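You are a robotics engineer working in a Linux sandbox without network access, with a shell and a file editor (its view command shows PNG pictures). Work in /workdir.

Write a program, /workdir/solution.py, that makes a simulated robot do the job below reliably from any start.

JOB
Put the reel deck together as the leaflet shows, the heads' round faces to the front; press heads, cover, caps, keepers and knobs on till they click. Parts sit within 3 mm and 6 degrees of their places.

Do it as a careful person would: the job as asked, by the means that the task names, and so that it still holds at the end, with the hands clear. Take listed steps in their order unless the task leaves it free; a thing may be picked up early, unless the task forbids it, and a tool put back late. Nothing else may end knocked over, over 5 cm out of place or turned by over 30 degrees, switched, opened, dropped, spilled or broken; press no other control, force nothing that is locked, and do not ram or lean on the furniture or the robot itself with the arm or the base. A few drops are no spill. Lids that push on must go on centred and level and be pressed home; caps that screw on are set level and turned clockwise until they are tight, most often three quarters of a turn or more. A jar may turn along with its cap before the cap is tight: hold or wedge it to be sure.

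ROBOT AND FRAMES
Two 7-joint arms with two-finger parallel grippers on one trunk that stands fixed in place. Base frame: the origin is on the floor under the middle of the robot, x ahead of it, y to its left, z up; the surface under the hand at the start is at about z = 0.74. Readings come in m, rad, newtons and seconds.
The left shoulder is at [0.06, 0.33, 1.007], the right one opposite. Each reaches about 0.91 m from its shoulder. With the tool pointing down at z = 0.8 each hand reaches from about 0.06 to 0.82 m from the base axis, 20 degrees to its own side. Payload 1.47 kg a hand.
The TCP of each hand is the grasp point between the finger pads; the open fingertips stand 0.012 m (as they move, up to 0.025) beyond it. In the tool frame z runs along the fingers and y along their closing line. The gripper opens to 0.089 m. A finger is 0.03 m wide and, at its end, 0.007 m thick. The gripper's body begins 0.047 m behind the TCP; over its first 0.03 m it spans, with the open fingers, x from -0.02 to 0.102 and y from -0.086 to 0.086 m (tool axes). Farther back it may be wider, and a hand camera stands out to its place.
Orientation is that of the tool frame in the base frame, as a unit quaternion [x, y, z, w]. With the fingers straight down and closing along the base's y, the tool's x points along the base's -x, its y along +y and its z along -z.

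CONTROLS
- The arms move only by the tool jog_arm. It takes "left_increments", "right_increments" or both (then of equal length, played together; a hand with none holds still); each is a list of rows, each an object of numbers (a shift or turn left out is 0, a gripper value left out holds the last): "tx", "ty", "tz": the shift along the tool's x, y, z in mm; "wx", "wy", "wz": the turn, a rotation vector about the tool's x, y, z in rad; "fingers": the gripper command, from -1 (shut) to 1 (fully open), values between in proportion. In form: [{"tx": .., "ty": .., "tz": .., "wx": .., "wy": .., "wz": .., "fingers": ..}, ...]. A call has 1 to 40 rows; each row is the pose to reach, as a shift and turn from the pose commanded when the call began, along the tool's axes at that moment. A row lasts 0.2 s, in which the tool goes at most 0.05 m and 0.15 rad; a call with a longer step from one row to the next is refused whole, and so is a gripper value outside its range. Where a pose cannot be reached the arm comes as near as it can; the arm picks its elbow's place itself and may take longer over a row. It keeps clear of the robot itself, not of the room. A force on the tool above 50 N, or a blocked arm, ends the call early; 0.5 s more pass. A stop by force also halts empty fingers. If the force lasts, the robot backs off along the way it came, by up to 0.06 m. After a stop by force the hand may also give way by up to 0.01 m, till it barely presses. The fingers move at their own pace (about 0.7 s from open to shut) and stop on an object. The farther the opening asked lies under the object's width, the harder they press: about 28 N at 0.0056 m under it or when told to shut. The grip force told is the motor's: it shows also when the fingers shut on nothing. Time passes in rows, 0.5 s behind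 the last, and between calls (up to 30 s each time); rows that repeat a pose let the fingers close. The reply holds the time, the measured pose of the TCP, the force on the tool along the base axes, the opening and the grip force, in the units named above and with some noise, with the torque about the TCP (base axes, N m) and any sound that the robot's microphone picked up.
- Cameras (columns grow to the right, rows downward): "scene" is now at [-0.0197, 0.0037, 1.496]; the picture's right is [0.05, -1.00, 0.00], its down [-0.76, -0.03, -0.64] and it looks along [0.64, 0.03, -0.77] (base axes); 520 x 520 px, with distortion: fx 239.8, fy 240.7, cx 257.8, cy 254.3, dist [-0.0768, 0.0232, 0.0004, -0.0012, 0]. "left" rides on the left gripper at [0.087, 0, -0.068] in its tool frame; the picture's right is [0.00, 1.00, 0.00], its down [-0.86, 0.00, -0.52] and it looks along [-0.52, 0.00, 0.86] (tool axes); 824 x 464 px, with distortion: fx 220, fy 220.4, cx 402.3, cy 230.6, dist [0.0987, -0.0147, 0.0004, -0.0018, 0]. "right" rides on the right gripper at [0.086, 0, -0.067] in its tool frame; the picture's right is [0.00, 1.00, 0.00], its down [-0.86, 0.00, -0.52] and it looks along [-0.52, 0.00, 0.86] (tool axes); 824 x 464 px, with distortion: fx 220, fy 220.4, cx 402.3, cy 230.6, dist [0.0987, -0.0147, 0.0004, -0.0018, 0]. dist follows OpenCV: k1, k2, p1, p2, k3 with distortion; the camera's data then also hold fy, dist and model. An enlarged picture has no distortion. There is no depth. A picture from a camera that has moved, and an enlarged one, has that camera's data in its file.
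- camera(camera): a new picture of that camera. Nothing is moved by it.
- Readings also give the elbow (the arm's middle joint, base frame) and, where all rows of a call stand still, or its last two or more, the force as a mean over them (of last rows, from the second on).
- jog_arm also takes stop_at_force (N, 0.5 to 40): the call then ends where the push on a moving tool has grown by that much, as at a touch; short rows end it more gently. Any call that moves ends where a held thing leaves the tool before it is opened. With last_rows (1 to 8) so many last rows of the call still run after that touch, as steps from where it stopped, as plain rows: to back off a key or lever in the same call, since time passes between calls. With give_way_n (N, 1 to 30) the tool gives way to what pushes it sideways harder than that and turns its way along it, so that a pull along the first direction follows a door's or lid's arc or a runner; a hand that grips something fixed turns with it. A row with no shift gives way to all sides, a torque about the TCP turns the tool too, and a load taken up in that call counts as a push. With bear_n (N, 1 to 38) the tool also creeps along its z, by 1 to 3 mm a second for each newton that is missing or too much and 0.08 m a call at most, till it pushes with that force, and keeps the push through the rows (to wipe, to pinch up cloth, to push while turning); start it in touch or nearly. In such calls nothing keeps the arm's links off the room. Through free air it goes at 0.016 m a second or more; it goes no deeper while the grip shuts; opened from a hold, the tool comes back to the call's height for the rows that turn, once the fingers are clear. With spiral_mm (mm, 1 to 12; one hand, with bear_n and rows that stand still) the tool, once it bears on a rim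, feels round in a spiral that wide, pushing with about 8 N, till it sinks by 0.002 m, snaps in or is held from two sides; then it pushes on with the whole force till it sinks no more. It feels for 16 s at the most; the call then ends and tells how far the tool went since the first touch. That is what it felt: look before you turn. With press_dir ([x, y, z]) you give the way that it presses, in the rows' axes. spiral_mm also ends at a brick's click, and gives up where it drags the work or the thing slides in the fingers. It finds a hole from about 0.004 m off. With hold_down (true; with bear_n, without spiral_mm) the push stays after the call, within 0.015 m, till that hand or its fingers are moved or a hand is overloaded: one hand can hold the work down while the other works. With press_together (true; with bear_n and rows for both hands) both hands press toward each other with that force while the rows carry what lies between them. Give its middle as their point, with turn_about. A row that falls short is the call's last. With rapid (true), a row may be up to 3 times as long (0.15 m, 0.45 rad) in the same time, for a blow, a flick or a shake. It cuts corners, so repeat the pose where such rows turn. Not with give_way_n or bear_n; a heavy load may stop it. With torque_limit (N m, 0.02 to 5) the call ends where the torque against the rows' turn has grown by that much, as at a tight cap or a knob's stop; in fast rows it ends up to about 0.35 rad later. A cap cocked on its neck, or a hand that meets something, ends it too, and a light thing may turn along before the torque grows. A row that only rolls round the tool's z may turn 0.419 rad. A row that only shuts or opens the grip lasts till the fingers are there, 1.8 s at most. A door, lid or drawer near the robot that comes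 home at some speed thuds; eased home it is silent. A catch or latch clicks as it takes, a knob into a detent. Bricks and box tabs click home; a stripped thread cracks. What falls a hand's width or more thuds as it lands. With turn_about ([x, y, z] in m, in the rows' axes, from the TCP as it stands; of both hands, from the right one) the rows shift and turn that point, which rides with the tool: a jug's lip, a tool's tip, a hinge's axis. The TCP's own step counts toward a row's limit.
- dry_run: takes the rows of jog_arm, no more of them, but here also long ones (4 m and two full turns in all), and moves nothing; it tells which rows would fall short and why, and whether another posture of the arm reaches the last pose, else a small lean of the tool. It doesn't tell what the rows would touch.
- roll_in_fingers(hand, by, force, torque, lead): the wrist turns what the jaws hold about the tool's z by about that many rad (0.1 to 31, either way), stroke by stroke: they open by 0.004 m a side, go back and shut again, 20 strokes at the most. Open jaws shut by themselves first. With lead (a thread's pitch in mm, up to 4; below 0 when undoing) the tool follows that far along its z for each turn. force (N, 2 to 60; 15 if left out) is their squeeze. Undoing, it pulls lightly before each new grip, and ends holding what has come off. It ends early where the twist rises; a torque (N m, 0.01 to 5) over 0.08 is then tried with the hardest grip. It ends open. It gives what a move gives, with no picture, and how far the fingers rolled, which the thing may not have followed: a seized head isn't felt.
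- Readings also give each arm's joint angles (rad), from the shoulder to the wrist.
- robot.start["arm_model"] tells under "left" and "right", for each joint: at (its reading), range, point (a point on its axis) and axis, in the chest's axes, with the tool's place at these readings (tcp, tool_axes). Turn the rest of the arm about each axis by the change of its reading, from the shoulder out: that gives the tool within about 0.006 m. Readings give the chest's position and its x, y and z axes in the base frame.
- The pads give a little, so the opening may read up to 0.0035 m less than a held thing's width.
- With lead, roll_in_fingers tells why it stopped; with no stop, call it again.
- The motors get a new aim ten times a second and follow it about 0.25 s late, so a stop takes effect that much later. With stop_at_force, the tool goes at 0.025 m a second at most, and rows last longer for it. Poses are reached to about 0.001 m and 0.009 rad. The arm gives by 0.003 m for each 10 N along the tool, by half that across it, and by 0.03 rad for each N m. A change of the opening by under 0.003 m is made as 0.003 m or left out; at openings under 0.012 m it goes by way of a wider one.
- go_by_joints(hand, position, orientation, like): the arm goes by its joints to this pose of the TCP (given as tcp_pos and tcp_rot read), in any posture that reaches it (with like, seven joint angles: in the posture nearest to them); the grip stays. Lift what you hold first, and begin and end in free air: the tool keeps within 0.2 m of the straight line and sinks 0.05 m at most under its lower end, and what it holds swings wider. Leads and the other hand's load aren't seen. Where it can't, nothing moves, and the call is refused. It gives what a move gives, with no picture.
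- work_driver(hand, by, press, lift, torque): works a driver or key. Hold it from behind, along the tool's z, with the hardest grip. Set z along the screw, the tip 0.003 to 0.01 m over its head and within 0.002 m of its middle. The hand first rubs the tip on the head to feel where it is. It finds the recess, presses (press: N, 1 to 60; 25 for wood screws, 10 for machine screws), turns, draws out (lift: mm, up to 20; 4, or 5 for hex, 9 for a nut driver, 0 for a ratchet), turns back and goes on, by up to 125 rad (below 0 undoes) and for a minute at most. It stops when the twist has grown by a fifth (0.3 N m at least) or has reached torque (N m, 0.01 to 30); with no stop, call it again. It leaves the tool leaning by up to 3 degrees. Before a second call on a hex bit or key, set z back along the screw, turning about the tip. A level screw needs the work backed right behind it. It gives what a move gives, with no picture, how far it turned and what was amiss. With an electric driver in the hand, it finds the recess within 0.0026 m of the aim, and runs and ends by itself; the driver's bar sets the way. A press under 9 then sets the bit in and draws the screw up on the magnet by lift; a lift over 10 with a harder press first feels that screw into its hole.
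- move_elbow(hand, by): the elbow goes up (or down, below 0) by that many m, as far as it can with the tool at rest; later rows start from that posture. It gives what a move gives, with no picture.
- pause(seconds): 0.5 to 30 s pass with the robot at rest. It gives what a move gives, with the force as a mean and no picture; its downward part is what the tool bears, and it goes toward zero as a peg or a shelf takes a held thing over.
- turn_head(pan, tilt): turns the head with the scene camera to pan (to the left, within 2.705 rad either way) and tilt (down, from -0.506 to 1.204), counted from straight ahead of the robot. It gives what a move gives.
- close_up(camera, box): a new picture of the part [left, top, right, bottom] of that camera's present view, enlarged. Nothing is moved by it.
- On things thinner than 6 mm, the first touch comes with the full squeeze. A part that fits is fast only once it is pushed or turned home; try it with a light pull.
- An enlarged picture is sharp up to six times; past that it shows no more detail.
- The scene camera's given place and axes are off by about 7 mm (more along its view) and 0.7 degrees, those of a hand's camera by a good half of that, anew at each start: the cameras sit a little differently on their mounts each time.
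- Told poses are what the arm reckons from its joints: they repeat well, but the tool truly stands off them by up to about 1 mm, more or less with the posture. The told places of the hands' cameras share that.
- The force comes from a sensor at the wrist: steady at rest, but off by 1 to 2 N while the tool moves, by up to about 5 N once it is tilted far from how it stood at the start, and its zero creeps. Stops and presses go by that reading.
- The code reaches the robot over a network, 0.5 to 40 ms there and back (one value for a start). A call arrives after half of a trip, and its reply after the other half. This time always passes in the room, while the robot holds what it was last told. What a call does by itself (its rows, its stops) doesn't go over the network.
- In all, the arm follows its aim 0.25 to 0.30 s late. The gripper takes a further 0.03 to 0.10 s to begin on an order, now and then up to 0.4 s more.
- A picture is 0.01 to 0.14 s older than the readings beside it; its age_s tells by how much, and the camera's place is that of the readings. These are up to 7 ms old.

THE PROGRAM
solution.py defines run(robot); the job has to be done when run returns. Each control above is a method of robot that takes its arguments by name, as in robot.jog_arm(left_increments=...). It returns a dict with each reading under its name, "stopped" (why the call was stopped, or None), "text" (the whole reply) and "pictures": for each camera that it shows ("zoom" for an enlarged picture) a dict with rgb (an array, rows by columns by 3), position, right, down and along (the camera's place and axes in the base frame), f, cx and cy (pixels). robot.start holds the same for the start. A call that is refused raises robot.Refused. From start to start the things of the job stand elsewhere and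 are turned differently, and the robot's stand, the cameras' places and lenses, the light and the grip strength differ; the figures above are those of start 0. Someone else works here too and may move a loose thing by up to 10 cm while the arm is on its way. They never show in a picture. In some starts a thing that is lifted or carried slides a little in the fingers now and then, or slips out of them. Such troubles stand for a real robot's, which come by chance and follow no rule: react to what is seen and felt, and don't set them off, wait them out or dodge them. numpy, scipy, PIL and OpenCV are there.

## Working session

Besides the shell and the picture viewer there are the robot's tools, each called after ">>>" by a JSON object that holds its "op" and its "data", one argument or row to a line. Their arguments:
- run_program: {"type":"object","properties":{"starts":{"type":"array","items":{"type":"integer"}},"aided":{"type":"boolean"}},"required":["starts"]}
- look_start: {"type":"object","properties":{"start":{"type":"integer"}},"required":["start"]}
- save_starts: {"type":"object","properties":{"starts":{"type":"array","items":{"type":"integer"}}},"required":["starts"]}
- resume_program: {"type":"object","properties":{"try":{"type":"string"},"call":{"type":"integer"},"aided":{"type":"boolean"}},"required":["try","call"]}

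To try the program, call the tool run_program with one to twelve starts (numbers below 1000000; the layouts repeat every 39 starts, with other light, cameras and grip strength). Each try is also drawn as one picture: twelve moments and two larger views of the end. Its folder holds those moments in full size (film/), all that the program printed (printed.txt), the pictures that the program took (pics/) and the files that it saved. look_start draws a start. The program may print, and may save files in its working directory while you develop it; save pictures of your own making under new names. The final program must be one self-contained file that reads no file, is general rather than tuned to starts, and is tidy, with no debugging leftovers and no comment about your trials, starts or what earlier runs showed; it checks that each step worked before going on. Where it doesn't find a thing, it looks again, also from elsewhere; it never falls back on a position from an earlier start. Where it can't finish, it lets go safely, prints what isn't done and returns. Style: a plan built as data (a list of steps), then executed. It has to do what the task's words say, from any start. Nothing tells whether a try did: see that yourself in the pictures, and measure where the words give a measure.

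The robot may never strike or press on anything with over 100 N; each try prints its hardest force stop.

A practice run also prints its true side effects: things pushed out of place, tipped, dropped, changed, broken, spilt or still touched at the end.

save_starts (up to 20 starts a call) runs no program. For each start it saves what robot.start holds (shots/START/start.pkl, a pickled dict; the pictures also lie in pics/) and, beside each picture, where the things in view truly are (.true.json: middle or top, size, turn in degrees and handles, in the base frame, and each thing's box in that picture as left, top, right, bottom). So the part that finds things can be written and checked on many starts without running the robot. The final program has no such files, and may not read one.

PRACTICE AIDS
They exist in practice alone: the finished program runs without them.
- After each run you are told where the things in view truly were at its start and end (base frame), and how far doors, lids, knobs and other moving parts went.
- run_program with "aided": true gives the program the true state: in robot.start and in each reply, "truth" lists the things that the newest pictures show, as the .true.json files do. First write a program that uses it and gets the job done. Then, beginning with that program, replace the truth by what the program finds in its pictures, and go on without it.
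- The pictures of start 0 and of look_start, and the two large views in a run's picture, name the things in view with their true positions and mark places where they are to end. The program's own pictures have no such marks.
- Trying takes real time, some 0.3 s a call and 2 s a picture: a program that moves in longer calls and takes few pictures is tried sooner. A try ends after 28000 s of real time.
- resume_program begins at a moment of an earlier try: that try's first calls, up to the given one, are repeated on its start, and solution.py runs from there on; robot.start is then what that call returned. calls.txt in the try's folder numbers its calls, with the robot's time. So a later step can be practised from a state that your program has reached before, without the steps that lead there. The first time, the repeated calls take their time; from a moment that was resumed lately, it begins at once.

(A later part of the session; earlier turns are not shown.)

```bash
cd /workdir; cat src/50_bench.py src/60_plan.py
```

```text
# ---------------------------------------------------------------- finding parts in pictures

class Thing:
    """A part at a pose, and how well the pictures bore that out."""

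    def __init__(self, part, pose, score=1.):
        self.part, self.pose, self.score = part, pose, score

    @property
    def middle(self):
        return apply(self.pose, UP * self.part.height / 2)

    @property
    def tilt(self):
        return min(angle(self.pose[:3, 2], UP * side) for side in ((1, -1) if self.part in REVERSIBLE else (1,)))

    def overlaps(self, other):
        return np.linalg.norm((self.middle - other.middle)[:2]) < 0.4 * (self.part.width + other.part.width)


def rests(part):
    """The ways in which a part may stand, lean or lie, as turns."""
    if part.round:
        tilts = (0, 12) if part in REELS else (0, 15, 180) if part is PLATTER else (0, 30, 90, 150, 180)
        return [turn(z=a) @ turn(y=tilt) for tilt in tilts for a in range(0, 360, {0: 360, 90: 20}.get(tilt % 180, 45))]
    if part is COVER:
        return [turn(z=a) @ turn(y=tilt) for tilt in (0, 55, -55) for a in range(0, 180, 10 if tilt else 5)]
    return [turn(z=a) @ down for down in (np.eye(4), turn(y=-90), turn(y=90), turn(x=90), turn(x=-90), turn(x=180))
            for a in range(0, 360, 15)]


def set_on(part, axes, point):
    """The pose with these axes whose middle is over a point and whose lowest spot is level with it."""
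    middle = axes[:3, 2] * part.height / 2
    return placed(axes, point - [middle[0], middle[1], (part.shape.skin @ axes[2, :3]).min()])


def blobs(picture, part, scale):
    """Pixels at which a patch of the part's paints and size shows, the clearest first."""
    share = picture.paints({'hub'} if part in REELS else set(part.shape.paint) - {'any', 'brass'})
    sigma = 0.33 * scale * (60 if part is COVER else part.width)
    stands_out = cv2.GaussianBlur(share, (0, 0), sigma) - cv2.GaussianBlur(share, (0, 0), 2 * sigma)
    peak = stands_out == cv2.dilate(stands_out, np.ones((2 * int(sigma) + 3,) * 2, np.uint8))
    v, u = np.nonzero(peak & (stands_out > 0.1))
    return np.c_[u, v][np.argsort(-stands_out[v, u])]


def agreement(picture, part, pose):
    """How well a picture shows the part at a pose: its edges and paints, in the open, with no more of them around."""
    picture, shape = picture.coarse(pose[:3, 3], 0.4), part.shape
    points = apply(pose, shape.point[shape.seen_edges(apply(inv(pose), picture.pose[:3, 3]))])
    corners = cv2.convexHull(np.float32(picture.project(points)))[:, 0]
    hull = np.concatenate([corners + t * (np.roll(corners, 1, 0) - corners) for t in (0, 0.33, 0.67)])
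    ring = hull + unit(hull - hull.mean(0)) * 3.5 * picture.scale(pose[:3, 3])
    paints, counts = np.unique(shape.paint[shape.paint != 'any'], return_counts=True)
    spill = 0 if part in REELS else picture.at(picture.paint(paints[counts.argmax()]), ring).mean()
    return picture.match(shape, pose, samples=300)[0] * (1 - 0.4 * spill) * (0.7 + 0.3 * picture.shows(points).mean())


def rated(pictures, part, pose):
    thing = Thing(part, pose, np.mean([agreement(picture, part, pose) for picture in pictures]))
    thing.score *= 1 if thing.tilt < 10 else 0.96
    return thing


def examine(picture, part, point, keep=4, spread_up=0.1):
    """The likeliest ways in which the part rests near a point of the ground, as far as one picture tells."""
    grain = 2.5 if part.shape.radius > 40 else 1.
    offsets = grid(30 if part is COVER else 5 + 0.15 * part.width, 1.4 * grain)
    poses = [set_on(part, axes, point) for axes in rests(part)]
    found = [fit_pose([picture], part.shape, pose, np.array([2, 1.5, 1, 0.7]) * grain, (3, 3, spread_up, 12, 12, 12))[0]
             for score, pose in search(picture.coarse(point, grain), part.shape, poses, offsets, keep) if score > 0.35]
    return sorted((rated([picture], part, pose) for pose in found), key=lambda thing: -thing.score)


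def plate_colour(pictures, deck):
    spots = apply(deck, grid(95, 10))
    return np.median(np.concatenate([p.read(p.rgb, spots[p.shows(spots)]) for p in pictures]), axis=0)


def find_deck(picture):
    """The deck's pose in a wide picture of the table, or None."""
    pixels = picture.rgb.reshape(-1, 3)
    picture.white = np.float32(np.median(pixels[pixels.min(1) >= np.percentile(pixels.min(1), 90)], axis=0))
    middle = np.array([650, 0, DECK_TOP])
    poses = [shift(*middle) @ turn(z=a) for a in range(0, 180, 4)]
    _, case = search(picture.coarse(middle, 5), CASE, poses, grid(240, 6))[0]
    case, _ = fit_pose([picture], CASE, case, (8, 6, 4, 3, 2), (10, 10, 0.1, 0.1, 0.1, 5))
    ways = [fit_pose([picture], DECK, case @ turn(z=a), (4, 3, 2, 2), (5, 5, 0.1, 0.1, 0.1, 2))[0] for a in (0, 180)]
    scores = [picture.match(DECK, pose, samples=600)[0] for pose in ways]
    return ways[np.argmax(scores)] if max(scores) > 0.42 else None


# ---------------------------------------------------------------- the bench

class Relief:
    """Heights over the table, on a grid."""
    CELL, CORNER, SIZE = 1.5, np.float32([150, -900]), (640, 1200)

    def __init__(self, z=TABLE):
        self.z = np.full(self.SIZE, z, np.float32)

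    def cells(self, points):
        return np.clip((points[..., :2] - self.CORNER) / self.CELL + 0.5, 0, np.float32(self.SIZE) - 1).astype(np.int32)

    def points(self, mask, z):
        return np.c_[np.argwhere(mask) * self.CELL + self.CORNER, np.full(np.count_nonzero(mask), z)]

    def at(self, points):
        cells = self.cells(points)
        return self.z[cells[..., 0], cells[..., 1]]

    def add(self, points):
        """Raises the ground under the hull of the points to the highest of them."""
        cells = self.cells(points)
        (a, b), (c, d) = cells.min(0), cells.max(0) + 1
        block = np.zeros((c - a, d - b), np.float32)
        hull = cv2.convexHull((cells - (a, b))[:, ::-1].astype(np.int32))
        cv2.fillConvexPoly(block, hull, float(points[:, 2].max()))
        self.z[a:c, b:d] = np.maximum(self.z[a:c, b:d], block)
        return self

    def grown(self, margin):
        size = 2 * int(round(margin / self.CELL)) + 1
        return Relief(cv2.dilate(self.z, cv2.getStructuringElement(cv2.MORPH_ELLIPSE, (size, size))))

    def under(self, poses, points):
        """For each pose, how far the lowest of the points that ride on it stays over the ground."""
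        poses, points = np.float32(poses), np.float32(points)
        return np.concatenate([np.zeros(0)] + [
            (world[..., 2] - self.at(world)).min(1) for some in np.array_split(poses, 1 + len(poses) // 500)
            for world in [points @ some[:, :3, :3].transpose(0, 2, 1) + some[:, None, :3, 3]]])


def level_patch(length, width, at):
    """The cells of an oblong on the table."""
    return Relief(0).add(np.c_[oblong(length, width, at[:2]), np.ones(4)]).z > 0


class Bench:
    """What is known of the table: the deck, the trays, the leaflet, and the loose and the mounted parts."""
    FRONT, BACK, SIDE = -212, 300, 600

    def __init__(self, deck):
        self.deck, self.loose, self.done, self.doubted = deck, [], [], []
        self.ground, self.rails = Relief(), Relief()
        self.middle = np.r_[deck[:2, 3] - [30, 0], TRAY]
        self.leaflet = shift(*self.middle + [205, 0, TABLE - TRAY]) @ turn(y=-74)
        self.tiles = self.middle + [(x, y, 0) for y in (430, 160, -160, -430) for x in (-85, 150)]

    def mounted(self, deck):
        return [(step.part.shape, deck @ shift(*step.seat)) for step in self.done]

    def known(self, but=None):
        """The deck and all parts but one, as (shape, pose)."""
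        return ([(CASE, self.deck), (DECK, self.deck)] + self.mounted(self.deck)
                + [(thing.part.shape, thing.pose) for thing in self.loose if thing is not but])

    def relief(self, but=None):
        relief = Relief(np.maximum(self.ground.z, self.rails.z))
        for shape, pose in self.known(but):
            for solid in shape.solids:
                relief.add(apply(pose, solid))
        for rise in range(0, 306, 25):
            edge = apply(self.leaflet, [(rise, -204, 8), (rise, 204, 8)])
            relief.add(np.r_[edge, edge + [200, 0, 25]])
        return relief

    def on_deck(self, points):
        return (np.abs(apply(inv(self.deck), points)[..., :2]) < (110, 150)).all(-1)

    def floor(self, points):
        """The height of the table, tray or plate under points."""
        return np.where(self.on_deck(points), DECK_TOP, self.ground.at(points))

    def painted(self, picture, paint, mask, z):
        """In which cells of a mask a paint shows at a height, and which cells the picture shows at all."""
        points = self.ground.points(mask, z)
        there, seen = np.zeros((2, *Relief.SIZE), np.uint8)
        seen[mask] = picture.shows(points)
        there[mask] = picture.read(picture.paint(paint), points) > 0.5
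        return cv2.morphologyEx(there & seen, cv2.MORPH_OPEN, np.ones((3, 3))), seen > 0

    def find_furniture(self, wide, pictures):
        """Enters the trays by their red mats, and the leaflet that stands behind them."""
        mats = np.max([self.painted(picture, 'mat', level_patch(240, 280, tile), TRAY)[0]
                       for picture, tile in zip(pictures, self.tiles)], axis=0)
        _, label, stats, _ = cv2.connectedComponentsWithStats(mats)
        self.ground, trays = Relief(), []
        for k in 1 + np.argsort(-stats[1:, cv2.CC_STAT_AREA])[:2]:
            middle, size, slant = cv2.minAreaRect(np.float32(self.ground.points(label == k, 0)[:, :2]))
            trays.append(np.c_[cv2.boxPoints((middle, np.add(size, 12), slant)), [TRAY] * 4])
            self.ground.add(trays[-1])
        if len(trays) == 2:
            self.middle = np.mean(trays, axis=(0, 1))
        foot = self.middle + [205, 0, TABLE - TRAY]
        poses = [shift(*foot) @ turn(z=a) @ turn(y=-74) for a in range(-6, 7, 2)]
        rough = wide.behind([(CASE, self.deck)], foot, 400).coarse(foot, 3)
        _, self.leaflet = search(rough, LEAFLET, poses, grid(70, 3) * [0.15, 1, 0])[0]

    def find_rails(self, picture, centre, size):
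        """Enters the wooden rails that a picture shows on the trays."""
        inside = (cv2.erode(self.ground.z, np.ones((19, 19))) > TABLE) & level_patch(size, size, centre)
        there, seen = self.painted(picture.behind(self.known(), centre, size), 'wood', inside, TRAY + 10)
        self.rails.z[seen] = np.where(there[seen], TRAY + 10, TABLE)

    def spots(self, picture, part, centre, radius, known):
        """Points of the ground near a centre on which the part may lie, by the patches of its paints."""
        rough = picture.behind(known, centre, radius).coarse(centre, 1.5)
        pixels, rise = blobs(rough, part, rough.scale(centre))[:40], 0.6 * part.height
        points = rough.on_level(pixels, DECK_TOP + rise)
        for level in (TRAY, TABLE):
            afloat = self.floor(points) < points[:, 2] - rise - 1
            points[afloat] = rough.on_level(pixels[afloat], level + rise)
        x, y, _ = (points - self.middle).T
        along, across, off = apply(inv(self.leaflet), points).T
        on_table = (x > self.FRONT) & (x < self.BACK) & (np.abs(y) < self.SIDE) & ((np.abs(across) > 208) | (off > 6))
        near = np.linalg.norm((points - centre)[:, :2], axis=1) < radius
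        return points[near & on_table & rough.shows(points)] - UP * rise

    def survey(self, pictures, centres, wanted):
        """Finds the wanted parts anew in pictures around these centres: the large ones first, then the small."""
        self.loose = []
        for large in (True, False):
            parts = [part for part in wanted if (part.shape.radius > 25) == large]
            known, finds = self.known(), []
            for k, picture in enumerate(pictures):
                for part in (part for part in KIT if part in parts):
                    points = self.spots(picture, part, centres[k], 230, known)
                    far = np.linalg.norm(points[:, None, :2] - centres[:, :2], axis=2)
                    for point in points[far[:, k] < far.min(1) + 20][:10]:
                        finds += examine(picture.behind(known, point, part.shape.radius), part, point, 3)[:1]
            self.loose += self.assign(finds, parts)

    def assign(self, finds, parts):
        """Shares the finds out among the parts, at most one to a place."""
        for thing in finds:
            thing.score -= 0.1 * self.on_deck(thing.middle)
            thing.score -= 0.15 * sum(other.part is thing.part and other.overlaps(thing) for other in self.doubted)
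        places = []
        for thing in sorted(finds, key=lambda thing: -thing.score):
            place = next((place for place in places if place[0].overlaps(thing)), None)
            if place:
                place.append(thing)
            else:
                places.append([thing])
        table = [[next((thing for thing in place if thing.part is part), None) for part in parts] for place in places]
        gain = [max(thing.score - 0.38, 0) if thing else 0 for row in table for thing in row]
        gain = np.reshape(gain, (len(places), len(parts)))
        return [table[i][j] for i, j in zip(*linear_sum_assignment(gain, maximize=True)) if gain[i, j] > 0]

    def recognise(self, picture, thing, radius):
        """The likeliest poses of a loose part in a close picture of where it was thought to be."""
        part, known = thing.part, self.known(but=thing)
        points = [np.r_[thing.middle[:2], self.floor(thing.middle)]]
        points += list(self.spots(picture, part, thing.middle, radius, known)[:3])
        finds = [find for point in points
                 for find in examine(picture.behind(known, point, part.shape.radius), part, point, 6, 4)]
        finds.sort(key=lambda find: 0.001 * np.linalg.norm(find.middle - thing.middle) - find.score)
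        return [find for find in finds if find.overlaps(finds[0])][:6]

    def refine(self, pictures, thing, guesses):
        """The best of the guesses at a loose part, once fitted to all the pictures."""
        part, finds = thing.part, []
        for picture in pictures:
            picture.behind(self.known(but=thing), guesses[0].middle, part.shape.radius)
        for guess in guesses:
            pose, _ = fit_pose(pictures, part.shape, guess.pose, (3, 2, 1.5, 1, 0.6, 0.4, 0.4), (4, 4, 5, 12, 12, 12))
            finds.append(rated(pictures, part, pose))
        return max(finds, key=lambda find: find.score)

    def on_flat(self, thing):
        """Whether there is no step in the ground under a thing or right beside it."""
        return np.ptp(self.floor(thing.middle + grid(thing.part.shape.radius + 3, 3))) == 0

    def levelled(self, thing):
        """The thing set square on the ground, if it nearly is so."""
        part, pose = thing.part, thing.pose
        upright = UP * np.sign(pose[2, 2])
        if angle(pose[:3, 2], upright) < (7 if self.on_flat(thing) else 2.5):
            pose = placed(swing(pose[:3, 2], upright) @ pose, thing.middle) @ shift(z=-part.height / 2)
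        skin = apply(pose, part.shape.skin)
        afloat = skin[:, 2].min() - self.floor(thing.middle)
        if -3 < afloat < (0 if part in HEADS else 3):
            pose = shift(z=-afloat) @ pose
        return Thing(part, pose, thing.score)

    def update_near(self, picture, thing, radius):
        """Enters more exactly what a close picture shows around a thing."""
        for other in self.loose:
            if other is not thing and picture.shows(other.middle[None], 30)[0]:
                picture.behind(self.known(but=other), other.middle, other.part.shape.radius)
                finds = examine(picture, other.part, np.r_[other.middle[:2], self.floor(other.middle)], 3, 2)
                if finds and finds[0].score > 0.55:
                    other.pose = self.levelled(finds[0]).pose
        self.find_rails(picture, thing.middle, 2 * radius)


# ---------------------------------------------------------------- planning how to hold and move a part

GAP = 3.

# hold: the tool in the part's frame; start, end: the part's poses; lift: how far over its end it is let go.
Move = namedtuple('Move', 'arm hold start end lift mounts cost')


def box_points(low, high):
    x, y, z = (np.linspace(a, b, 2 + int((b - a) / 14)) for a, b in zip(low, high))
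    points = np.stack(np.meshgrid(x, y, z), -1).reshape(-1, 3)
    return points[((points == low) | (points == high)).any(1)]


@cache
def hand_points(width):
    """Points on the fingers, as they close in on something that wide, and on the rest of the hand."""
    tip, side = fingertip(width), width / 2 + GAP
    knuckle = 50 + 0.81 * side

    def plate(half, end, ys):
        rim = [(x, end) for x in np.linspace(-half, half, 9)] + [(x, end - d) for x in (half, -half) for d in range(4, 40, 4)]
        return [(x, y, z) for x, z in rim for y in ys]

    finger = plate(15.3, tip, (side - GAP + 1, side + 2.5, side + 6.6)) + plate(9, tip - 8.5, (side + 9.5, side + 12.3))
    finger += [(x, side + 12 + t * (knuckle - side - 12), tip - 22 - t * (tip + 16))
               for x in (-9, 0, 9) for t in np.linspace(0, 1, 12)]
    body = [box_points((-25, -knuckle, -70), (33, knuckle, -46)), box_points((33, -13, -97), (105, 13, -63)),
            box_points((-57, -20, -118), (-30, 20, -79))]
    body += [[(45 * np.cos(a), 45 * np.sin(a), z) for a in np.arange(10) * np.pi / 5] for z in range(-240, -80, 30)]
    return np.r_[finger, np.multiply(finger, (1, -1, 1))], np.concatenate(body)


@cache
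def holds(part):
    """The ways to hold a part: the tool's poses in its frame, their tilts, and how weak each hold is."""
    tip, (low, high), found = fingertip(part.width), part.zone, []
    faces = {0: (0,)} if part.round else {90: (-12, 0, 12)} if part is COVER else {0: (-3, 9), 180: (-3, 9), 90: (0,), 270: (0,)}
    for yaw, across in faces.items():
        contact = np.array([(u, 0, z) if yaw % 180 == 0 else (0, u, z) for u in across for z in np.arange(low, high + 0.1, 0.5)])
        for tilt in range(-30, 31, 10) if part.shape.radius > 40 else range(-180, 180, 10):
            axes = placed(tool(yaw, tilt), UP * (low + high) / 2)
            x, _, z = apply(inv(axes), contact).T
            for side in (0,) if part is COVER else (0, 4, -4, 8, -8, 11, -11, 14, -14):
                for depth in np.arange(-6, min(12.5, z.max() + 4), 1.5):
                    covered = contact[(np.abs(x - side) < 14.3) & (z < depth - 1)]
                    pose = axes @ shift(side, 0, depth - tip)
                    length = np.ptp(covered[:, 2]) if len(covered) else 0
                    corners = apply(pose, [(15.3, 0, tip), (-15.3, 0, tip)])
                    if length >= 3.5 and (part not in REELS or corners[:, 2].min() > 13):
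                        found.append((pose, tilt, 7 / length + 0.03 * abs(side) + 0.15 * (yaw % 180 > 0)))
    return tuple(map(np.array, zip(*found)))


def likenesses(part):
    """The turns after which a part looks and fits the same."""
    spins = [turn(z=a) for a in range(0, 360, 15 if part.round else 180 if part is COVER else 360)]
    flips = [shift(z=part.height) @ turn(x=180) @ spin for spin in spins if part in REVERSIBLE]
    return np.array(spins + flips)


class Planner:
    """Chooses arm, hold and way for a loose part, by way of stops on the table where it has to be turned over."""
    STOP = 3.

    def __init__(self, bench, arms, thing, shake=0.):
        self.bench, self.arms, self.thing, self.part, self.shake = bench, arms, thing, thing.part, shake
        self.holds, self.tilts, self.weakness = holds(self.part)
        self.relief = bench.relief(but=thing)
        self.tight, self.soft, self.wide = (self.relief.grown(margin) for margin in (1.5, 5, 11))

    def strains(self, hands):
        """For each arm, how hard it is to bring the hand to each pose."""
        if not len(hands):
            return np.zeros((len(self.arms), 0))
        keys = np.rint(np.c_[hands[:, :3, 3] / 30, hands[:, :3, 0] * 9, hands[:, :3, 2] * 9])
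        _, first, which = np.unique(keys, axis=0, return_index=True, return_inverse=True)
        return np.array([arm.ease(hands[first], self.wide)[which.ravel()] for arm in self.arms])

    def costs(self, poses, slack=0.):
        """The cost of each hold at each pose of the part, by arm, and the lift (up to slack) that clears the hand."""
        finger, body = hand_points(self.part.width)
        upward = np.einsum('pk,hkj->phj', poses[:, 2, :3], self.holds[:, :3, :3])
        i, h = np.nonzero((upward[..., 2] < -0.45) & (np.abs(upward[..., 1]) < (0.05 if slack else 0.55)))
        hands, need = poses[i] @ self.holds[h], np.zeros(len(i))
        for relief, points, margin in ((self.tight, finger[:27:8], 1), (self.wide, body, 5), (self.tight, finger, 1)):
            need = np.maximum(need, margin - relief.under(hands, points))
            i, h, hands, need = (values[need <= slack] for values in (i, h, hands, need))
        hands[:, 2, 3] += need
        cramped = (np.clip(2 - self.soft.under(hands, finger), 0, 4) * 0.35
                   + np.clip(20 - self.wide.under(hands, body), 0, 15) * 0.05)
        askew = 0.4 * (1 + hands[:, 2, 2]) + 4 * np.abs(hands[:, 2, 1])
        cost, lift = np.full((len(self.arms), len(poses), len(self.holds)), np.inf), np.zeros(upward.shape[:2])
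        whim = self.shake * (np.random.rand(len(poses))[i] + np.random.rand(36)[self.tilts[h] // 10])
        cost[:, i, h], lift[i, h] = cramped + askew + 0.3 * need + whim + self.strains(hands), need
        return cost, lift

    def free_spots(self):
        """Roomy spots on flat ground: one before the deck, and one on the part's side of it."""
        bench = self.bench
        flat = (self.relief.z == bench.ground.z) & (bench.ground.grown(3).z == bench.ground.z)
        flat &= level_patch(330, 960, bench.middle - [35, 0, 0])
        room = cv2.distanceTransform(np.uint8(flat), cv2.DIST_L2, 5)[flat] * Relief.CELL
        points = bench.ground.points(flat, 0)
        points[:, 2] = bench.ground.z[flat]
        side = bench.middle[1] + 300 * np.sign(self.thing.middle[1] - bench.middle[1])
        return [points[np.argmax(np.minimum(room, 70) - 0.1 * np.abs(points[:, 1] - y) - 0.02 * points[:, 0])]
                for y in (bench.middle[1], side)]

    def stops(self):
        """Poses in which the part may rest at a stop, which of them are alike, and the ways to leave it in each."""
        part, resting, leaving = self.part, [], []
        leans = (0, 90, -90) if part.round or part in HEADS and self.thing.tilt > 45 else (0,)
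        for spot in self.free_spots():
            for lean, a in product(leans, range(0, 360, 30)):
                for short in (0, 10, -10, 20, -20) if part.round and part.width < 30 else (0,):
                    leaving.append((set_on(part, turn(z=a) @ turn(y=lean + short), spot), len(resting), 0.04 * abs(short)))
                resting.append(set_on(part, turn(z=a) @ turn(y=lean), spot))
        resting = np.array(resting)
        keys = np.rint(np.c_[resting[:, :3, 3], resting[:, :3, 2] * 20, resting[:, :3, 0] * 20 * (not part.round)])
        return resting, np.unique(keys, axis=0, return_inverse=True)[1].ravel(), tuple(map(np.array, zip(*leaving)))

    def best(self, step):
        """The best next move for a step, or None."""
        part, start = self.part, self.thing.pose
        if part.round:
            start = start @ turn(z=heading(start[2, :3]))
        starts, seats = start @ likenesses(part), self.bench.deck @ shift(*step.seat) @ likenesses(part)
        pick, _ = self.costs(starts)
        first = pick.min(1) + self.weakness + [[0.8 * arm.parked] for arm in self.arms]
        ends = seats
        put, lift = self.costs(seats, 0. if part.clicks else min(step.entry - step.seat[2] - part.height / 2, 14.))
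        onward = mount = put + 0.015 * np.abs(self.tilts) + 0.25 * np.maximum(np.abs(self.tilts - 5) - 30, 0)
        if (first + mount.min(1)).min() > 2 * self.STOP:
            resting, alike, (leaving, target, shortfall) = self.stops()
            again = self.costs(resting)[0] + self.weakness
            leave, raised = self.costs(leaving, 4. if part.round else 0.2)
            ends, lift = np.r_[seats, leaving], np.r_[lift, raised]
            for _ in range(2):
                rest = (again + onward.min(1)[:, None]).min((0, 2))
                rest = np.array([rest[alike == kind].min() for kind in alike])
                onward = np.concatenate([mount, leave + (self.STOP + shortfall + rest[target])[:, None]], 1)
        total = first + onward.min(1)
        a, h = np.unravel_index(total.argmin(), total.shape)
        end = onward[a, :, h].argmin()
        if np.isfinite(total[a, h]):
            return Move(self.arms[a], self.holds[h], starts[pick[a, :, h].argmin()], ends[end], lift[end, h],
                        end < len(seats), total[a, h])
```

```bash
cd /workdir; cat src/70_work.py dev/dbg.py
```

```text
# ---------------------------------------------------------------- doing the job

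class Lost(Setback):
    """The table no longer is as it was last seen."""


class Mover:
    """Takes the hands about over the bench; `load` is the part in the hand, at its pose in the tool's frame."""

    def __init__(self, rig):
        self.rig, self.arms, self.bench, self.load = rig, rig.arms, None, None

    def bulk(self, arm):
        """Points on the hand and on its load."""
        finger, body = hand_points(10 * int(arm.width / 10))
        points = [finger[::3], body]
        if self.load:
            points.append(apply(self.load.pose, self.load.part.shape.skin[::3]))
        return np.concatenate(points)

    def park(self, arm):
        if not arm.parked:
            self.cross(arm, arm.home)

    def travel(self, arm, goal, width=None):
        for other in self.arms:
            if other is not arm:
                self.park(other)
        self.cross(arm, goal, width)

    def cross(self, arm, goal, width=None):
        """Goes straight to a near pose, and else up, across by the joints at the lowest safe height, and down."""
        chain, start, points, relief = arm.chain, arm.pose, self.bulk(arm), self.bench.relief().grown(10)
        (last,), (strain,) = chain.solve(goal)
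        if not np.isfinite(strain):
            raise Setback(f'the {arm.side} arm cannot reach where it should go')
        far, turned_by = apart(start, goal)
        if far < 130 and turned_by < 40 and np.abs(last - arm.joints).max() < 1:
            if relief.under(between(start, goal, 8), points).min() > 4:
                return arm.jog(goal, width=width)
        for back, level in product((0, 70, 140), np.arange(min(start[2, 3], goal[2, 3]), 1130, 20)):
            up, over = (placed(T, [*T[:2, 3], max(T[2, 3], level)]) for T in (start, goal))
            leave, arrive = shift(-back) @ up, shift(-back) @ over
            if relief.under(between(leave, up, 4) + between(arrive, over, 4) + [leave, arrive], points).min() < 25:
                continue
            ends, miss = chain.refine(np.array([leave, arrive]), [arm.joints, last])
            if miss.max() < 1 and relief.under(chain.forward(np.linspace(*ends, 25))[0], points).min() > 25:
                if apart(start, leave)[0] > 1 or width:
                    arm.jog(up, leave, width=width)
                arm.swing_to(arrive, ends[1])
                return arm.jog(over, goal) if apart(arrive, goal)[0] > 1 else None
        raise Setback(f'the {arm.side} hand has no free way')

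    def view(self, arm, points, distance, tilt=20, yaw=None, width=None):
        """A picture of the points by a hand's camera, from as near to this tilt and yaw as is free."""
        point, relief = np.mean(points, axis=0), self.bench.relief().grown(11)
        yaws, tilts = np.array(list(product(range(0, 360, 15), range(-20, 61, 10)))).T
        hands = np.array([arm.facing(point, distance, tool(*way)) for way in zip(yaws, tilts)])
        off_yaw = np.abs((yaws - (heading(arm.pose[:, 0]) if yaw is None else yaw) + 180) % 360 - 180)
        cost = arm.ease(hands, relief) + np.abs(tilts - tilt) / 20 + off_yaw / (300 if yaw is None else 30)
        cost[relief.under(hands, self.bulk(arm)) < 25] = np.inf
        sight = point + np.linspace(0.2, 1, 20)[:, None] * ((hands @ arm.mount)[:, None, :3, 3] - point)
        cost += 3 * (sight[..., 2] < relief.at(sight)).any(1)
        if not np.isfinite(cost.min()):
            raise Setback(f'the {arm.side} hand cannot look there')
        self.travel(arm, hands[cost.argmin()], width)
        arm.jog(arm.pose)
        return arm.look(points)


class Scout(Mover):
    """Finds the deck and the parts, and learns how the cameras sit on their mounts."""
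    HEAD_TURNS = ((0, 0.85), (0.25, 0.95), (-0.25, 0.95))
    DECK_VIEWS = ((100, 10), (50, 40), (-20, 25), (-90, 10), (-160, 5))

    def overview(self, points):
        return self.rig.scene.take(Camera.told(self.rig.scene.lens), points)

    def tile_views(self):
        return [self.overview(tile + np.c_[oblong(250, 290), np.zeros(4)]) for tile in self.bench.tiles]

    def see_deck(self):
        """A wide picture of the table, and the deck's pose in it."""
        for head in (None, *self.HEAD_TURNS):
            if head:
                self.rig.call('turn_head', pan=head[0], tilt=head[1])
                self.rig.scene.lens = self.rig.call('camera', camera='scene')['pictures']['scene']
            wide = self.overview(np.c_[oblong(520, 760, (650, 0)), [DECK_TOP] * 4])
            deck = find_deck(wide)
            if deck is not None:
                return wide, deck
        raise Setback('the deck is not to be seen')

    def calibrate(self, arm):
        """Fits the place of a hand's camera and that of the deck to views of the deck from all round."""
        deck, camera = self.bench.deck, arm.camera
        corners = apply(deck, np.c_[oblong(200, 290, (-15, 0)), np.zeros(4)])
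        pictures = [self.view(arm, corners, 250, tilt, arm.sign * yaw) for yaw, tilt in self.DECK_VIEWS]
        camera.white = plate_colour(pictures, deck)
        for picture in pictures:
            picture.white = np.float32(camera.white)
        seen = [search(picture.coarse(deck[:3, 3], 2), DECK, [deck], grid(30, 2))[0][1] for picture in pictures]
        deck = placed(deck, np.mean(seen, axis=0)[:3, 3])
        x, support = fit(lambda x: [(p, p.told @ moved(np.eye(4), x), DECK, moved(deck, x[6:])) for p in pictures],
                         (6, 6, 6, 1, 1, 1, 6, 6, 1, 0.1, 0.1, 1), (10, 8, 6, 5, 4, 3, 2, 1.5, 1, 0.7, 0.5, 0.5))
        log('cal', arm.side, x, support)  #D
        if support < 0.2:
            raise Setback(f'the {arm.side} camera does not make out the deck')
        camera.fix, arm.deck = moved(np.eye(4), x), moved(deck, x[6:])
        self.bench.deck = arm.deck

    def prepare(self):
        for arm in self.arms:
            if self.bench:
                self.park(arm)
            else:
                arm.swing_to(arm.home, arm.chain.solve(arm.home)[0][0])
        wide, deck = self.see_deck()
        self.bench, scene = Bench(deck), self.rig.scene
        scene.white = plate_colour([wide], deck)
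        tiles = self.tile_views()
        self.bench.find_furniture(wide, tiles)
        for arm in self.arms:
            self.calibrate(arm)
        x, support = fit(lambda x: [(p, p.told @ moved(np.eye(4), x), DECK, self.bench.deck) for p in [wide, *tiles[2:6]]],
                         (5, 5, 8, 1, 1, 1), (25, 18, 12, 8, 6, 4, 3, 2, 1.5, 1, 1))
        log('scene', x, support)  #D
        scene.fix = moved(np.eye(4), x)
        for picture in (wide, *tiles):
            picture.pose = picture.told @ scene.fix
        self.bench.find_furniture(wide, tiles)
        self.survey(tiles)

    def survey(self, tiles=None):
        """Finds all parts that are not mounted yet with the scene camera."""
        bench = self.bench
        if not tiles:
            for arm in self.arms:
                self.park(arm)
            _, deck = self.see_deck()
            far, turned_by = apart(deck, bench.deck)
            if far > 6 or turned_by > 2:
                bench.deck = self.arms[0].deck = self.arms[1].deck = deck
            tiles = self.tile_views()
        bench.survey(tiles, bench.tiles, [step.part for step in PLAN[len(bench.done):]])
        for picture, tile in zip(tiles, bench.tiles):
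            bench.find_rails(picture, tile, 270)
        log('survey', pz(bench.deck), *['\n      %s %.2f t%d %s' % (t.part.name, t.score, t.tilt, t.middle.round()) for t in bench.loose])  #D

    def comb(self, part):
        """Looks for a part with the hands' cameras, which see where the scene camera doesn't."""
        bench, finds = self.bench, []
        for y, x in product((430, 215, 0, -215, -430), (-90, 130)):
            centre = bench.middle + [x, y, 0]
            with suppress(Setback):
                picture = self.view(self.arms[int(y < 0)], around(centre, 150), 300)
                known = bench.known()
                for point in bench.spots(picture, part, centre, 170, known)[:8]:
                    finds += examine(picture.behind(known, point, part.shape.radius), part, point)[:1]
        bench.loose += bench.assign(finds, [part])

    def locate(self, step):
        """The loose parts that would do for a step, the nearest first."""
        for look in (lambda: None, self.survey, lambda: self.comb(step.part)):
            look()
            things = [thing for thing in self.bench.loose if thing.part is step.part]
            if things:
                return sorted(things, key=lambda thing: np.linalg.norm(thing.middle - apply(self.bench.deck, step.seat)))
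        raise Setback(f'no {step.part.name} is to be seen')

    def study(self, thing):
        """Looks at a loose part from close by and enters how it lies; gives the pictures."""
        bench, part = self.bench, thing.part
        side = thing.middle[1] - bench.middle[1] + sum(100 * arm.sign for arm in self.arms if not arm.parked)
        arm, radius = self.arms[int(side < 0)], max(70, part.shape.radius + 25)
        pictures = [self.view(arm, around(thing.middle, radius), 120 + radius, width=part.width + 2 * GAP)]
        guesses = bench.recognise(pictures[0], thing, radius)
        log('guesses', *['%.2f/%d' % (g.score, g.tilt) for g in guesses])  #D
        if guesses and guesses[0].score > 0.45:
            if guesses[0].tilt > 7 or not bench.on_flat(guesses[0]):
                pictures.append(self.view(arm, around(guesses[0].middle, part.shape.radius + 15), 110 + radius, -10))
            found = bench.refine(pictures, thing, guesses)
            rivals = [other for kind in (HEADS, REELS) if part in kind for other in kind]
            log('study', found.score, found.tilt, found.middle, found.middle - thing.middle, [round(rated(pictures, r, found.pose).score, 2) for r in rivals])  #D
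            if found.score > max([0.5] + [rated(pictures, rival, found.pose).score - 0.03 for rival in rivals]):
                thing.pose, thing.score = bench.levelled(found).pose, found.score
                bench.update_near(pictures[0], thing, radius)
                return pictures
        bench.doubted.append(thing)
        raise Lost(f'the {part.name} is not where it was seen')


class Fitter(Scout):
    """Picks the parts up, turns them over where needed, and mounts them."""
    TRIES = 12

    def __init__(self, rig):
        super().__init__(rig)
        self.move = None

    def hand_at(self, pose, rise=0.):
        """The tool's pose that has the load so far over a pose."""
        return shift(z=rise) @ pose @ inv(self.load.pose)

    def holding(self):
        return self.load is not None and self.move.arm.width > self.load.part.width - 6

    def approach(self, thing, step, shake):
        """Brings a hand over a part, till a last look bears the planned move out."""
        part, pictures = thing.part, self.study(thing)
        for _ in range(3):
            move = Planner(self.bench, self.arms, thing, shake).best(step)
            if not move:
                raise Setback(f'there is no way to take the {part.name} to its place')
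            arm, grasp = move.arm, move.start @ move.hold
            log('plan', arm.side, desc(grasp), '->', desc(move.end @ move.hold), 'hold', move.hold[:3, 3], 'lift', move.lift, 'cost', move.cost, move.mounts)  #D
            tips = apply(grasp, hand_points(part.width)[0])
            rise = apply(thing.pose, part.shape.skin)[:, 2].max() - tips[:, 2].min()
            back = unit(UP - grasp[2, 1] * grasp[:3, 1])
            self.travel(arm, shift(*back * (rise + 18)) @ grasp, part.width + 2 * GAP)
            arm.jog(arm.pose)
            picture = arm.look(around(thing.middle, part.shape.radius + 12))
            pictures = [p for p in pictures if p.camera is arm.camera] + [picture]
            seen = self.bench.refine(pictures, thing, [Thing(part, move.start)])
            log('hover', rated([picture], part, seen.pose).score, seen.tilt, seen.middle - thing.middle, pz(self.bench.levelled(seen).pose @ inv(move.start))[3:])  #D
            if rated([picture], part, seen.pose).score < 0.68 * thing.score:
                pictures = self.study(thing)
                continue
            thing.pose = self.bench.levelled(seen).pose
            far, turned_by = apart(thing.pose @ shift(z=part.height / 2), move.start @ shift(z=part.height / 2))
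            if far < 2.5 and turned_by < 5:
                return move._replace(start=thing.pose), back * (rise + 3)
        raise Setback(f'the {part.name} is not seen clearly')

    def pick(self, thing, step, shake):
        self.move, clear = self.approach(thing, step, shake)
        arm, part, grasp = self.move.arm, thing.part, self.move.start @ self.move.hold
        arm.settle(shift(*clear) @ grasp)
        if arm.feel_to(grasp, 5) and apart(arm.pose, grasp)[0] > 1.5:
            raise Lost(f'the fingers met something on their way to the {part.name}')
        log('at grasp', arm.pose[:3, 3] - grasp[:3, 3])  #D
        arm.grip(0)
        held = inv(arm.pose) @ self.move.start
        held[1, 3] -= apply(held, UP * part.height / 2)[1]
        self.bench.loose.remove(thing)
        self.load = Thing(part, held)
        if not -4.5 < arm.width - part.width < 2.5:
            raise Lost(f'the {part.name} is not properly between the fingers')
        arm.jog(shift(*clear) @ arm.pose, step=12)

    def see_load(self, also):
        """Enters how the load sits in the fingers; gives the picture, which shows some other points too."""
        arm, part, held = self.move.arm, self.load.part, self.load.pose
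        if not self.holding():
            raise Lost(f'the {part.name} has left the fingers')
        middle = apply(held, UP * part.height / 2)
        picture = arm.look(np.r_[also, apply(arm.pose @ held, part.shape.skin), around(apply(arm.pose, middle), 28)])
        hand = picture.hand
        tipped = [hand @ shift(*middle) @ turn(y=a) @ shift(*-middle) @ held for a in range(-40, 41, 8)]
        offsets = grid(10, 1)[:, [0, 2, 1]] @ hand[:3, :3].T
        guesses = [pose for _, pose in search(picture.coarse(hand[:3, 3], 0.7), part.shape, tipped, offsets, 2)]
        finds = []
        for guess, loose in [(hand @ held, False), (hand @ held, True)] + [(guess, True) for guess in guesses]:
            sigma = (2, 2, 2, 4, 4, 4) if loose else (2, 2, 0.15, 0.8, 0.8, 2)
            pose, _ = fit_pose([picture], part.shape, guess, (2, 1.5, 1, 0.6, 0.4, 0.4), sigma)
            finds.append(Thing(part, pose, agreement(picture, part, pose)))
        steady, free = finds[0], max(finds[1:], key=lambda find: find.score)
        far, turned_by = apart(free.pose, steady.pose)
        slid = free.score > steady.score + 0.02 and (far > 2 or turned_by > 4)
        log('load', *['%.2f %s %s' % (f.score, (f.pose - hand @ held)[:3, 3].round(2), turn_of(f.pose @ inv(hand @ held)).round(1)) for f in (steady, free)], 'tool', (inv(hand) @ steady.pose - held)[:3, 3], 'SLID' * int(slid))  #D
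        found = free if slid else steady
        self.load.pose = inv(hand) @ found.pose
        picture.own.append((part.shape, found.pose))
        return picture

    def see_seat(self, picture, arm, seat):
        """Fits the deck as this arm finds it to a picture of a seat."""
        picture.behind(self.bench.mounted(arm.deck), apply(arm.deck, seat), 150)
        deck, support = fit_pose([picture], DECK, arm.deck @ shift(*seat) @ shift(*-np.array(seat)),
                                 (2.5, 1.5, 1, 0.6, 0.4, 0.4), (1, 1, 0.3, 0.05, 0.05, 0.2))
        log('seat', apply(deck, seat) - apply(arm.deck, seat), support)  #D
        if support < 0.12:
            raise Lost('the deck is not where it was')
        arm.deck = deck

    def let_go(self):
        arm, part = self.move.arm, self.load.part
        arm.grip(max(part.width, arm.width) + 2 * GAP)
        self.load = None
        arm.jog(shift(z=part.height + 12) @ arm.pose, step=20, rest=1)

    def set_down(self, pose, lift):
        """Leaves the load on the table at a pose."""
        arm, part = self.move.arm, self.load.part
        self.travel(arm, self.hand_at(pose, lift + 15))
        arm.jog(arm.pose)
        self.see_load(np.zeros((0, 3)))
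        arm.settle(self.hand_at(pose, lift + 5))
        arm.feel_to(self.hand_at(pose, lift - 0.5), 3)
        log('set down', arm.pose[:3, 3] - self.hand_at(pose)[:3, 3])  #D
        thing = Thing(part, arm.pose @ self.load.pose)
        self.let_go()
        self.bench.loose.append(thing)

    def insert(self, step):
        """Threads the load on to its pin or into its socket, and presses it home if it clicks."""
        arm, lift, entry = self.move.arm, self.move.lift, step.entry - step.seat[2]
        spot = inv(self.bench.deck) @ self.move.end

        def hand(rise):
            return self.hand_at(arm.deck @ spot, rise)

        def risen():
            log('foot', arm.pose[:3, 3] - hand(0)[:3, 3])  #D
            return arm.pose[2, 3] - hand(0)[2, 3]

        self.travel(arm, hand(entry + 8))
        for _ in range(4):
            arm.jog(hand(entry + 8), rest=1)
            picture = self.see_load(around(apply(arm.deck, step.seat), 45))
            self.see_seat(picture, arm, step.seat)
            far, turned_by = apart(picture.hand, hand(entry + 8))
            if far > 5 or turned_by > 4:
                continue
            arm.settle(hand(entry + 2))
            arm.feel_to(hand(lift - 1 if lift < 0.5 else lift), 6)
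            if risen() > entry - 2.5:
                arm.press(10, spiral_mm=2.5)
                arm.feel_to(shift(z=min(lift - risen(), 0) - 0.5) @ arm.pose, 6)
            if risen() < entry - 2.5:
                return arm.press(23) if step.part.clicks else None
            arm.jog(shift(z=8) @ arm.pose)
        raise Setback(f'the {step.part.name} does not go on')

    def standing_proud(self, step, pose):
        """How far a part stands over its seat, by a look."""
        arm, part = self.move.arm, step.part
        picture = arm.look(np.r_[apply(pose, part.shape.skin), around(pose[:3, 3], 45)])
        picture.own.append((part.shape, pose))
        self.see_seat(picture, arm, step.seat)
        picture.own.pop()
        picture.behind(self.bench.mounted(arm.deck), pose[:3, 3], part.shape.radius)
        seat = placed(pose, (arm.deck @ inv(self.bench.deck) @ pose)[:3, 3])
        heights = np.arange(-1, step.entry - step.seat[2], 0.5)[:, None] * UP
        score, guess = search(picture.coarse(seat[:3, 3], 0.5), part.shape, [seat], heights)[0]
        found, _ = fit_pose([picture], part.shape, guess, (1, 0.6, 0.4, 0.4), (0.1, 0.1, 2, 0.5, 0.5, 1))
        log('proud', found[2, 3] - seat[2, 3], score, agreement(picture, part, found), self.rig.clicks)  #D
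        if max(score, agreement(picture, part, found)) < 0.4:
            raise Lost(f'the {part.name} is not on its seat')
        return found[2, 3] - seat[2, 3]

    def push_home(self, step, proud):
        """Presses on a part with the lowest spot of the fingertips."""
        arm, part = self.move.arm, step.part
        width, slope = 0 if part.clicks else 11, arm.pose[2, 0]
        tip = apply(placed(arm.pose, 0), [-15 * np.sign(slope) * (abs(slope) > 0.08), 0, fingertip(width)])
        top = apply(arm.deck, step.seat) + UP * (part.height + max(proud, 0))
        above = arm.pose
        arm.jog(shift(z=10) @ above, width=width)
        arm.settle(placed(arm.pose, top - tip + 4 * UP))
        arm.press(34 if part.clicks else 12)
        arm.jog(shift(z=20) @ arm.pose)
        arm.jog(above, width=part.width + 2 * GAP, rest=3)

    def mount(self, step):
        clicks, pose = self.rig.clicks, self.move.end
        self.insert(step)
        self.let_go()
        for pushes in range(4):
            proud = self.standing_proud(step, pose)
            if step.part.clicks and self.rig.clicks == clicks:
                home = pushes > 1 and proud < 1
            else:
                home = proud < (2 if step.part.clicks else 1.5)
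            if home:
                return self.bench.done.append(step)
            self.push_home(step, proud)
        raise Setback(f'the {step.part.name} does not go home')

    def recover(self):
        """Puts back what is still held, and gets the hands clear."""
        if self.holding():
            with suppress(Setback):
                if abs(self.move.arm.width - self.load.part.width) < 4.5 and apart(self.move.arm.pose, self.hand_at(self.move.start))[0] > 3:
                    self.move.arm.jog(shift(z=20) @ self.move.arm.pose)
                    self.set_down(self.move.start, 0.5)
        if self.load:
            self.let_go()

    def carry_out(self, step):
        failures, lost = 0, False
        for _ in range(self.TRIES):
            try:
                if lost:
                    self.survey()
                lost, things = False, self.locate(step)
                self.pick(things[failures // 2 % len(things)], step, 0.7 * min(failures, 3))
                if self.move.mounts:
                    return self.mount(step)
                self.set_down(self.move.end, self.move.lift)
            except Setback as setback:
                log('SETBACK', setback)  #D
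                reason, failures, lost = setback, failures + 1, True
                with suppress(Setback):
                    self.recover()
        raise Setback(reason if failures else f'the {step.part.name} will not stand upright')

    def finish(self):
        for action in (self.recover, *(partial(self.park, arm) for arm in self.arms if self.bench)):
            with suppress(Setback):
                action()


def run(robot):
    fitter, to_do = Fitter(Rig(robot)), list(PLAN)
    try:
        try:
            fitter.prepare()
        except Setback:
            fitter.prepare()
        while to_do:
            log('=====', to_do[0].part.name, to_do[0].seat, 'cpu %.0f' % time.process_time())  #D
            fitter.carry_out(to_do[0])
            to_do.pop(0)
    except Setback as setback:
        print(f'Stopped: {setback}. Not mounted: {", ".join(step.part.name for step in to_do)}.')
    else:
        print('The reel deck is put together.')
    fitter.finish()


import pickle, time
LOG = open('log.txt', 'w')
def fmt(x):
    if isinstance(x, np.ndarray): return str(np.round(x, 2).tolist())
    if isinstance(x, (float, np.floating)): return '%.2f' % x
    return str(x)
def log(*a): print(*map(fmt, a), file=LOG, flush=True)
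def pz(T): return np.r_[T[:3, 3], turn_of(T)]
def desc(T): return '(%d,%d,%d y%d t%d)' % (*T[:3, 3], heading(T[:, 0]), np.degrees(np.arcsin(T[2, 0])))
_call = Rig.call
STD = ('t:', 'left_', 'right_', 'chest', 'head pan', 'right joints allow', 'left joints allow')
def call(self, control, **kw):
    self.n = getattr(self, 'n', 0) + 1
    try: r = _call(self, control, **kw)
    except Exception as e:
        log('   REFUSED', control, e); raise
    if 't' in r and control != 'close_up':
        h = kw.get('hand') or ('left' if 'left_increments' in kw else 'right')
        extra = [l[:110] for l in r['text'].split('\n') if not l.startswith(STD)]
        log('   #%d' % self.n, '%.1f' % r['t'], control[:3], h[0], ' '.join('%s=%s' % (k[:6], v) for k, v in kw.items() if k in ('stop_at_force', 'bear_n', 'spiral_mm', 'give_way_n')),
            np.array(r[h + '_tcp_pos']) * 1000, 'F', r[h + '_force'], 'w%.1f' % (r[h + '_width'] * 1000), 'q', np.round(r[h + '_joint angles'], 1), ' | '.join(extra))
    elif control == 'close_up': log('   #%d' % self.n, 'pic', kw['camera'])
    return r
Rig.call = call
```

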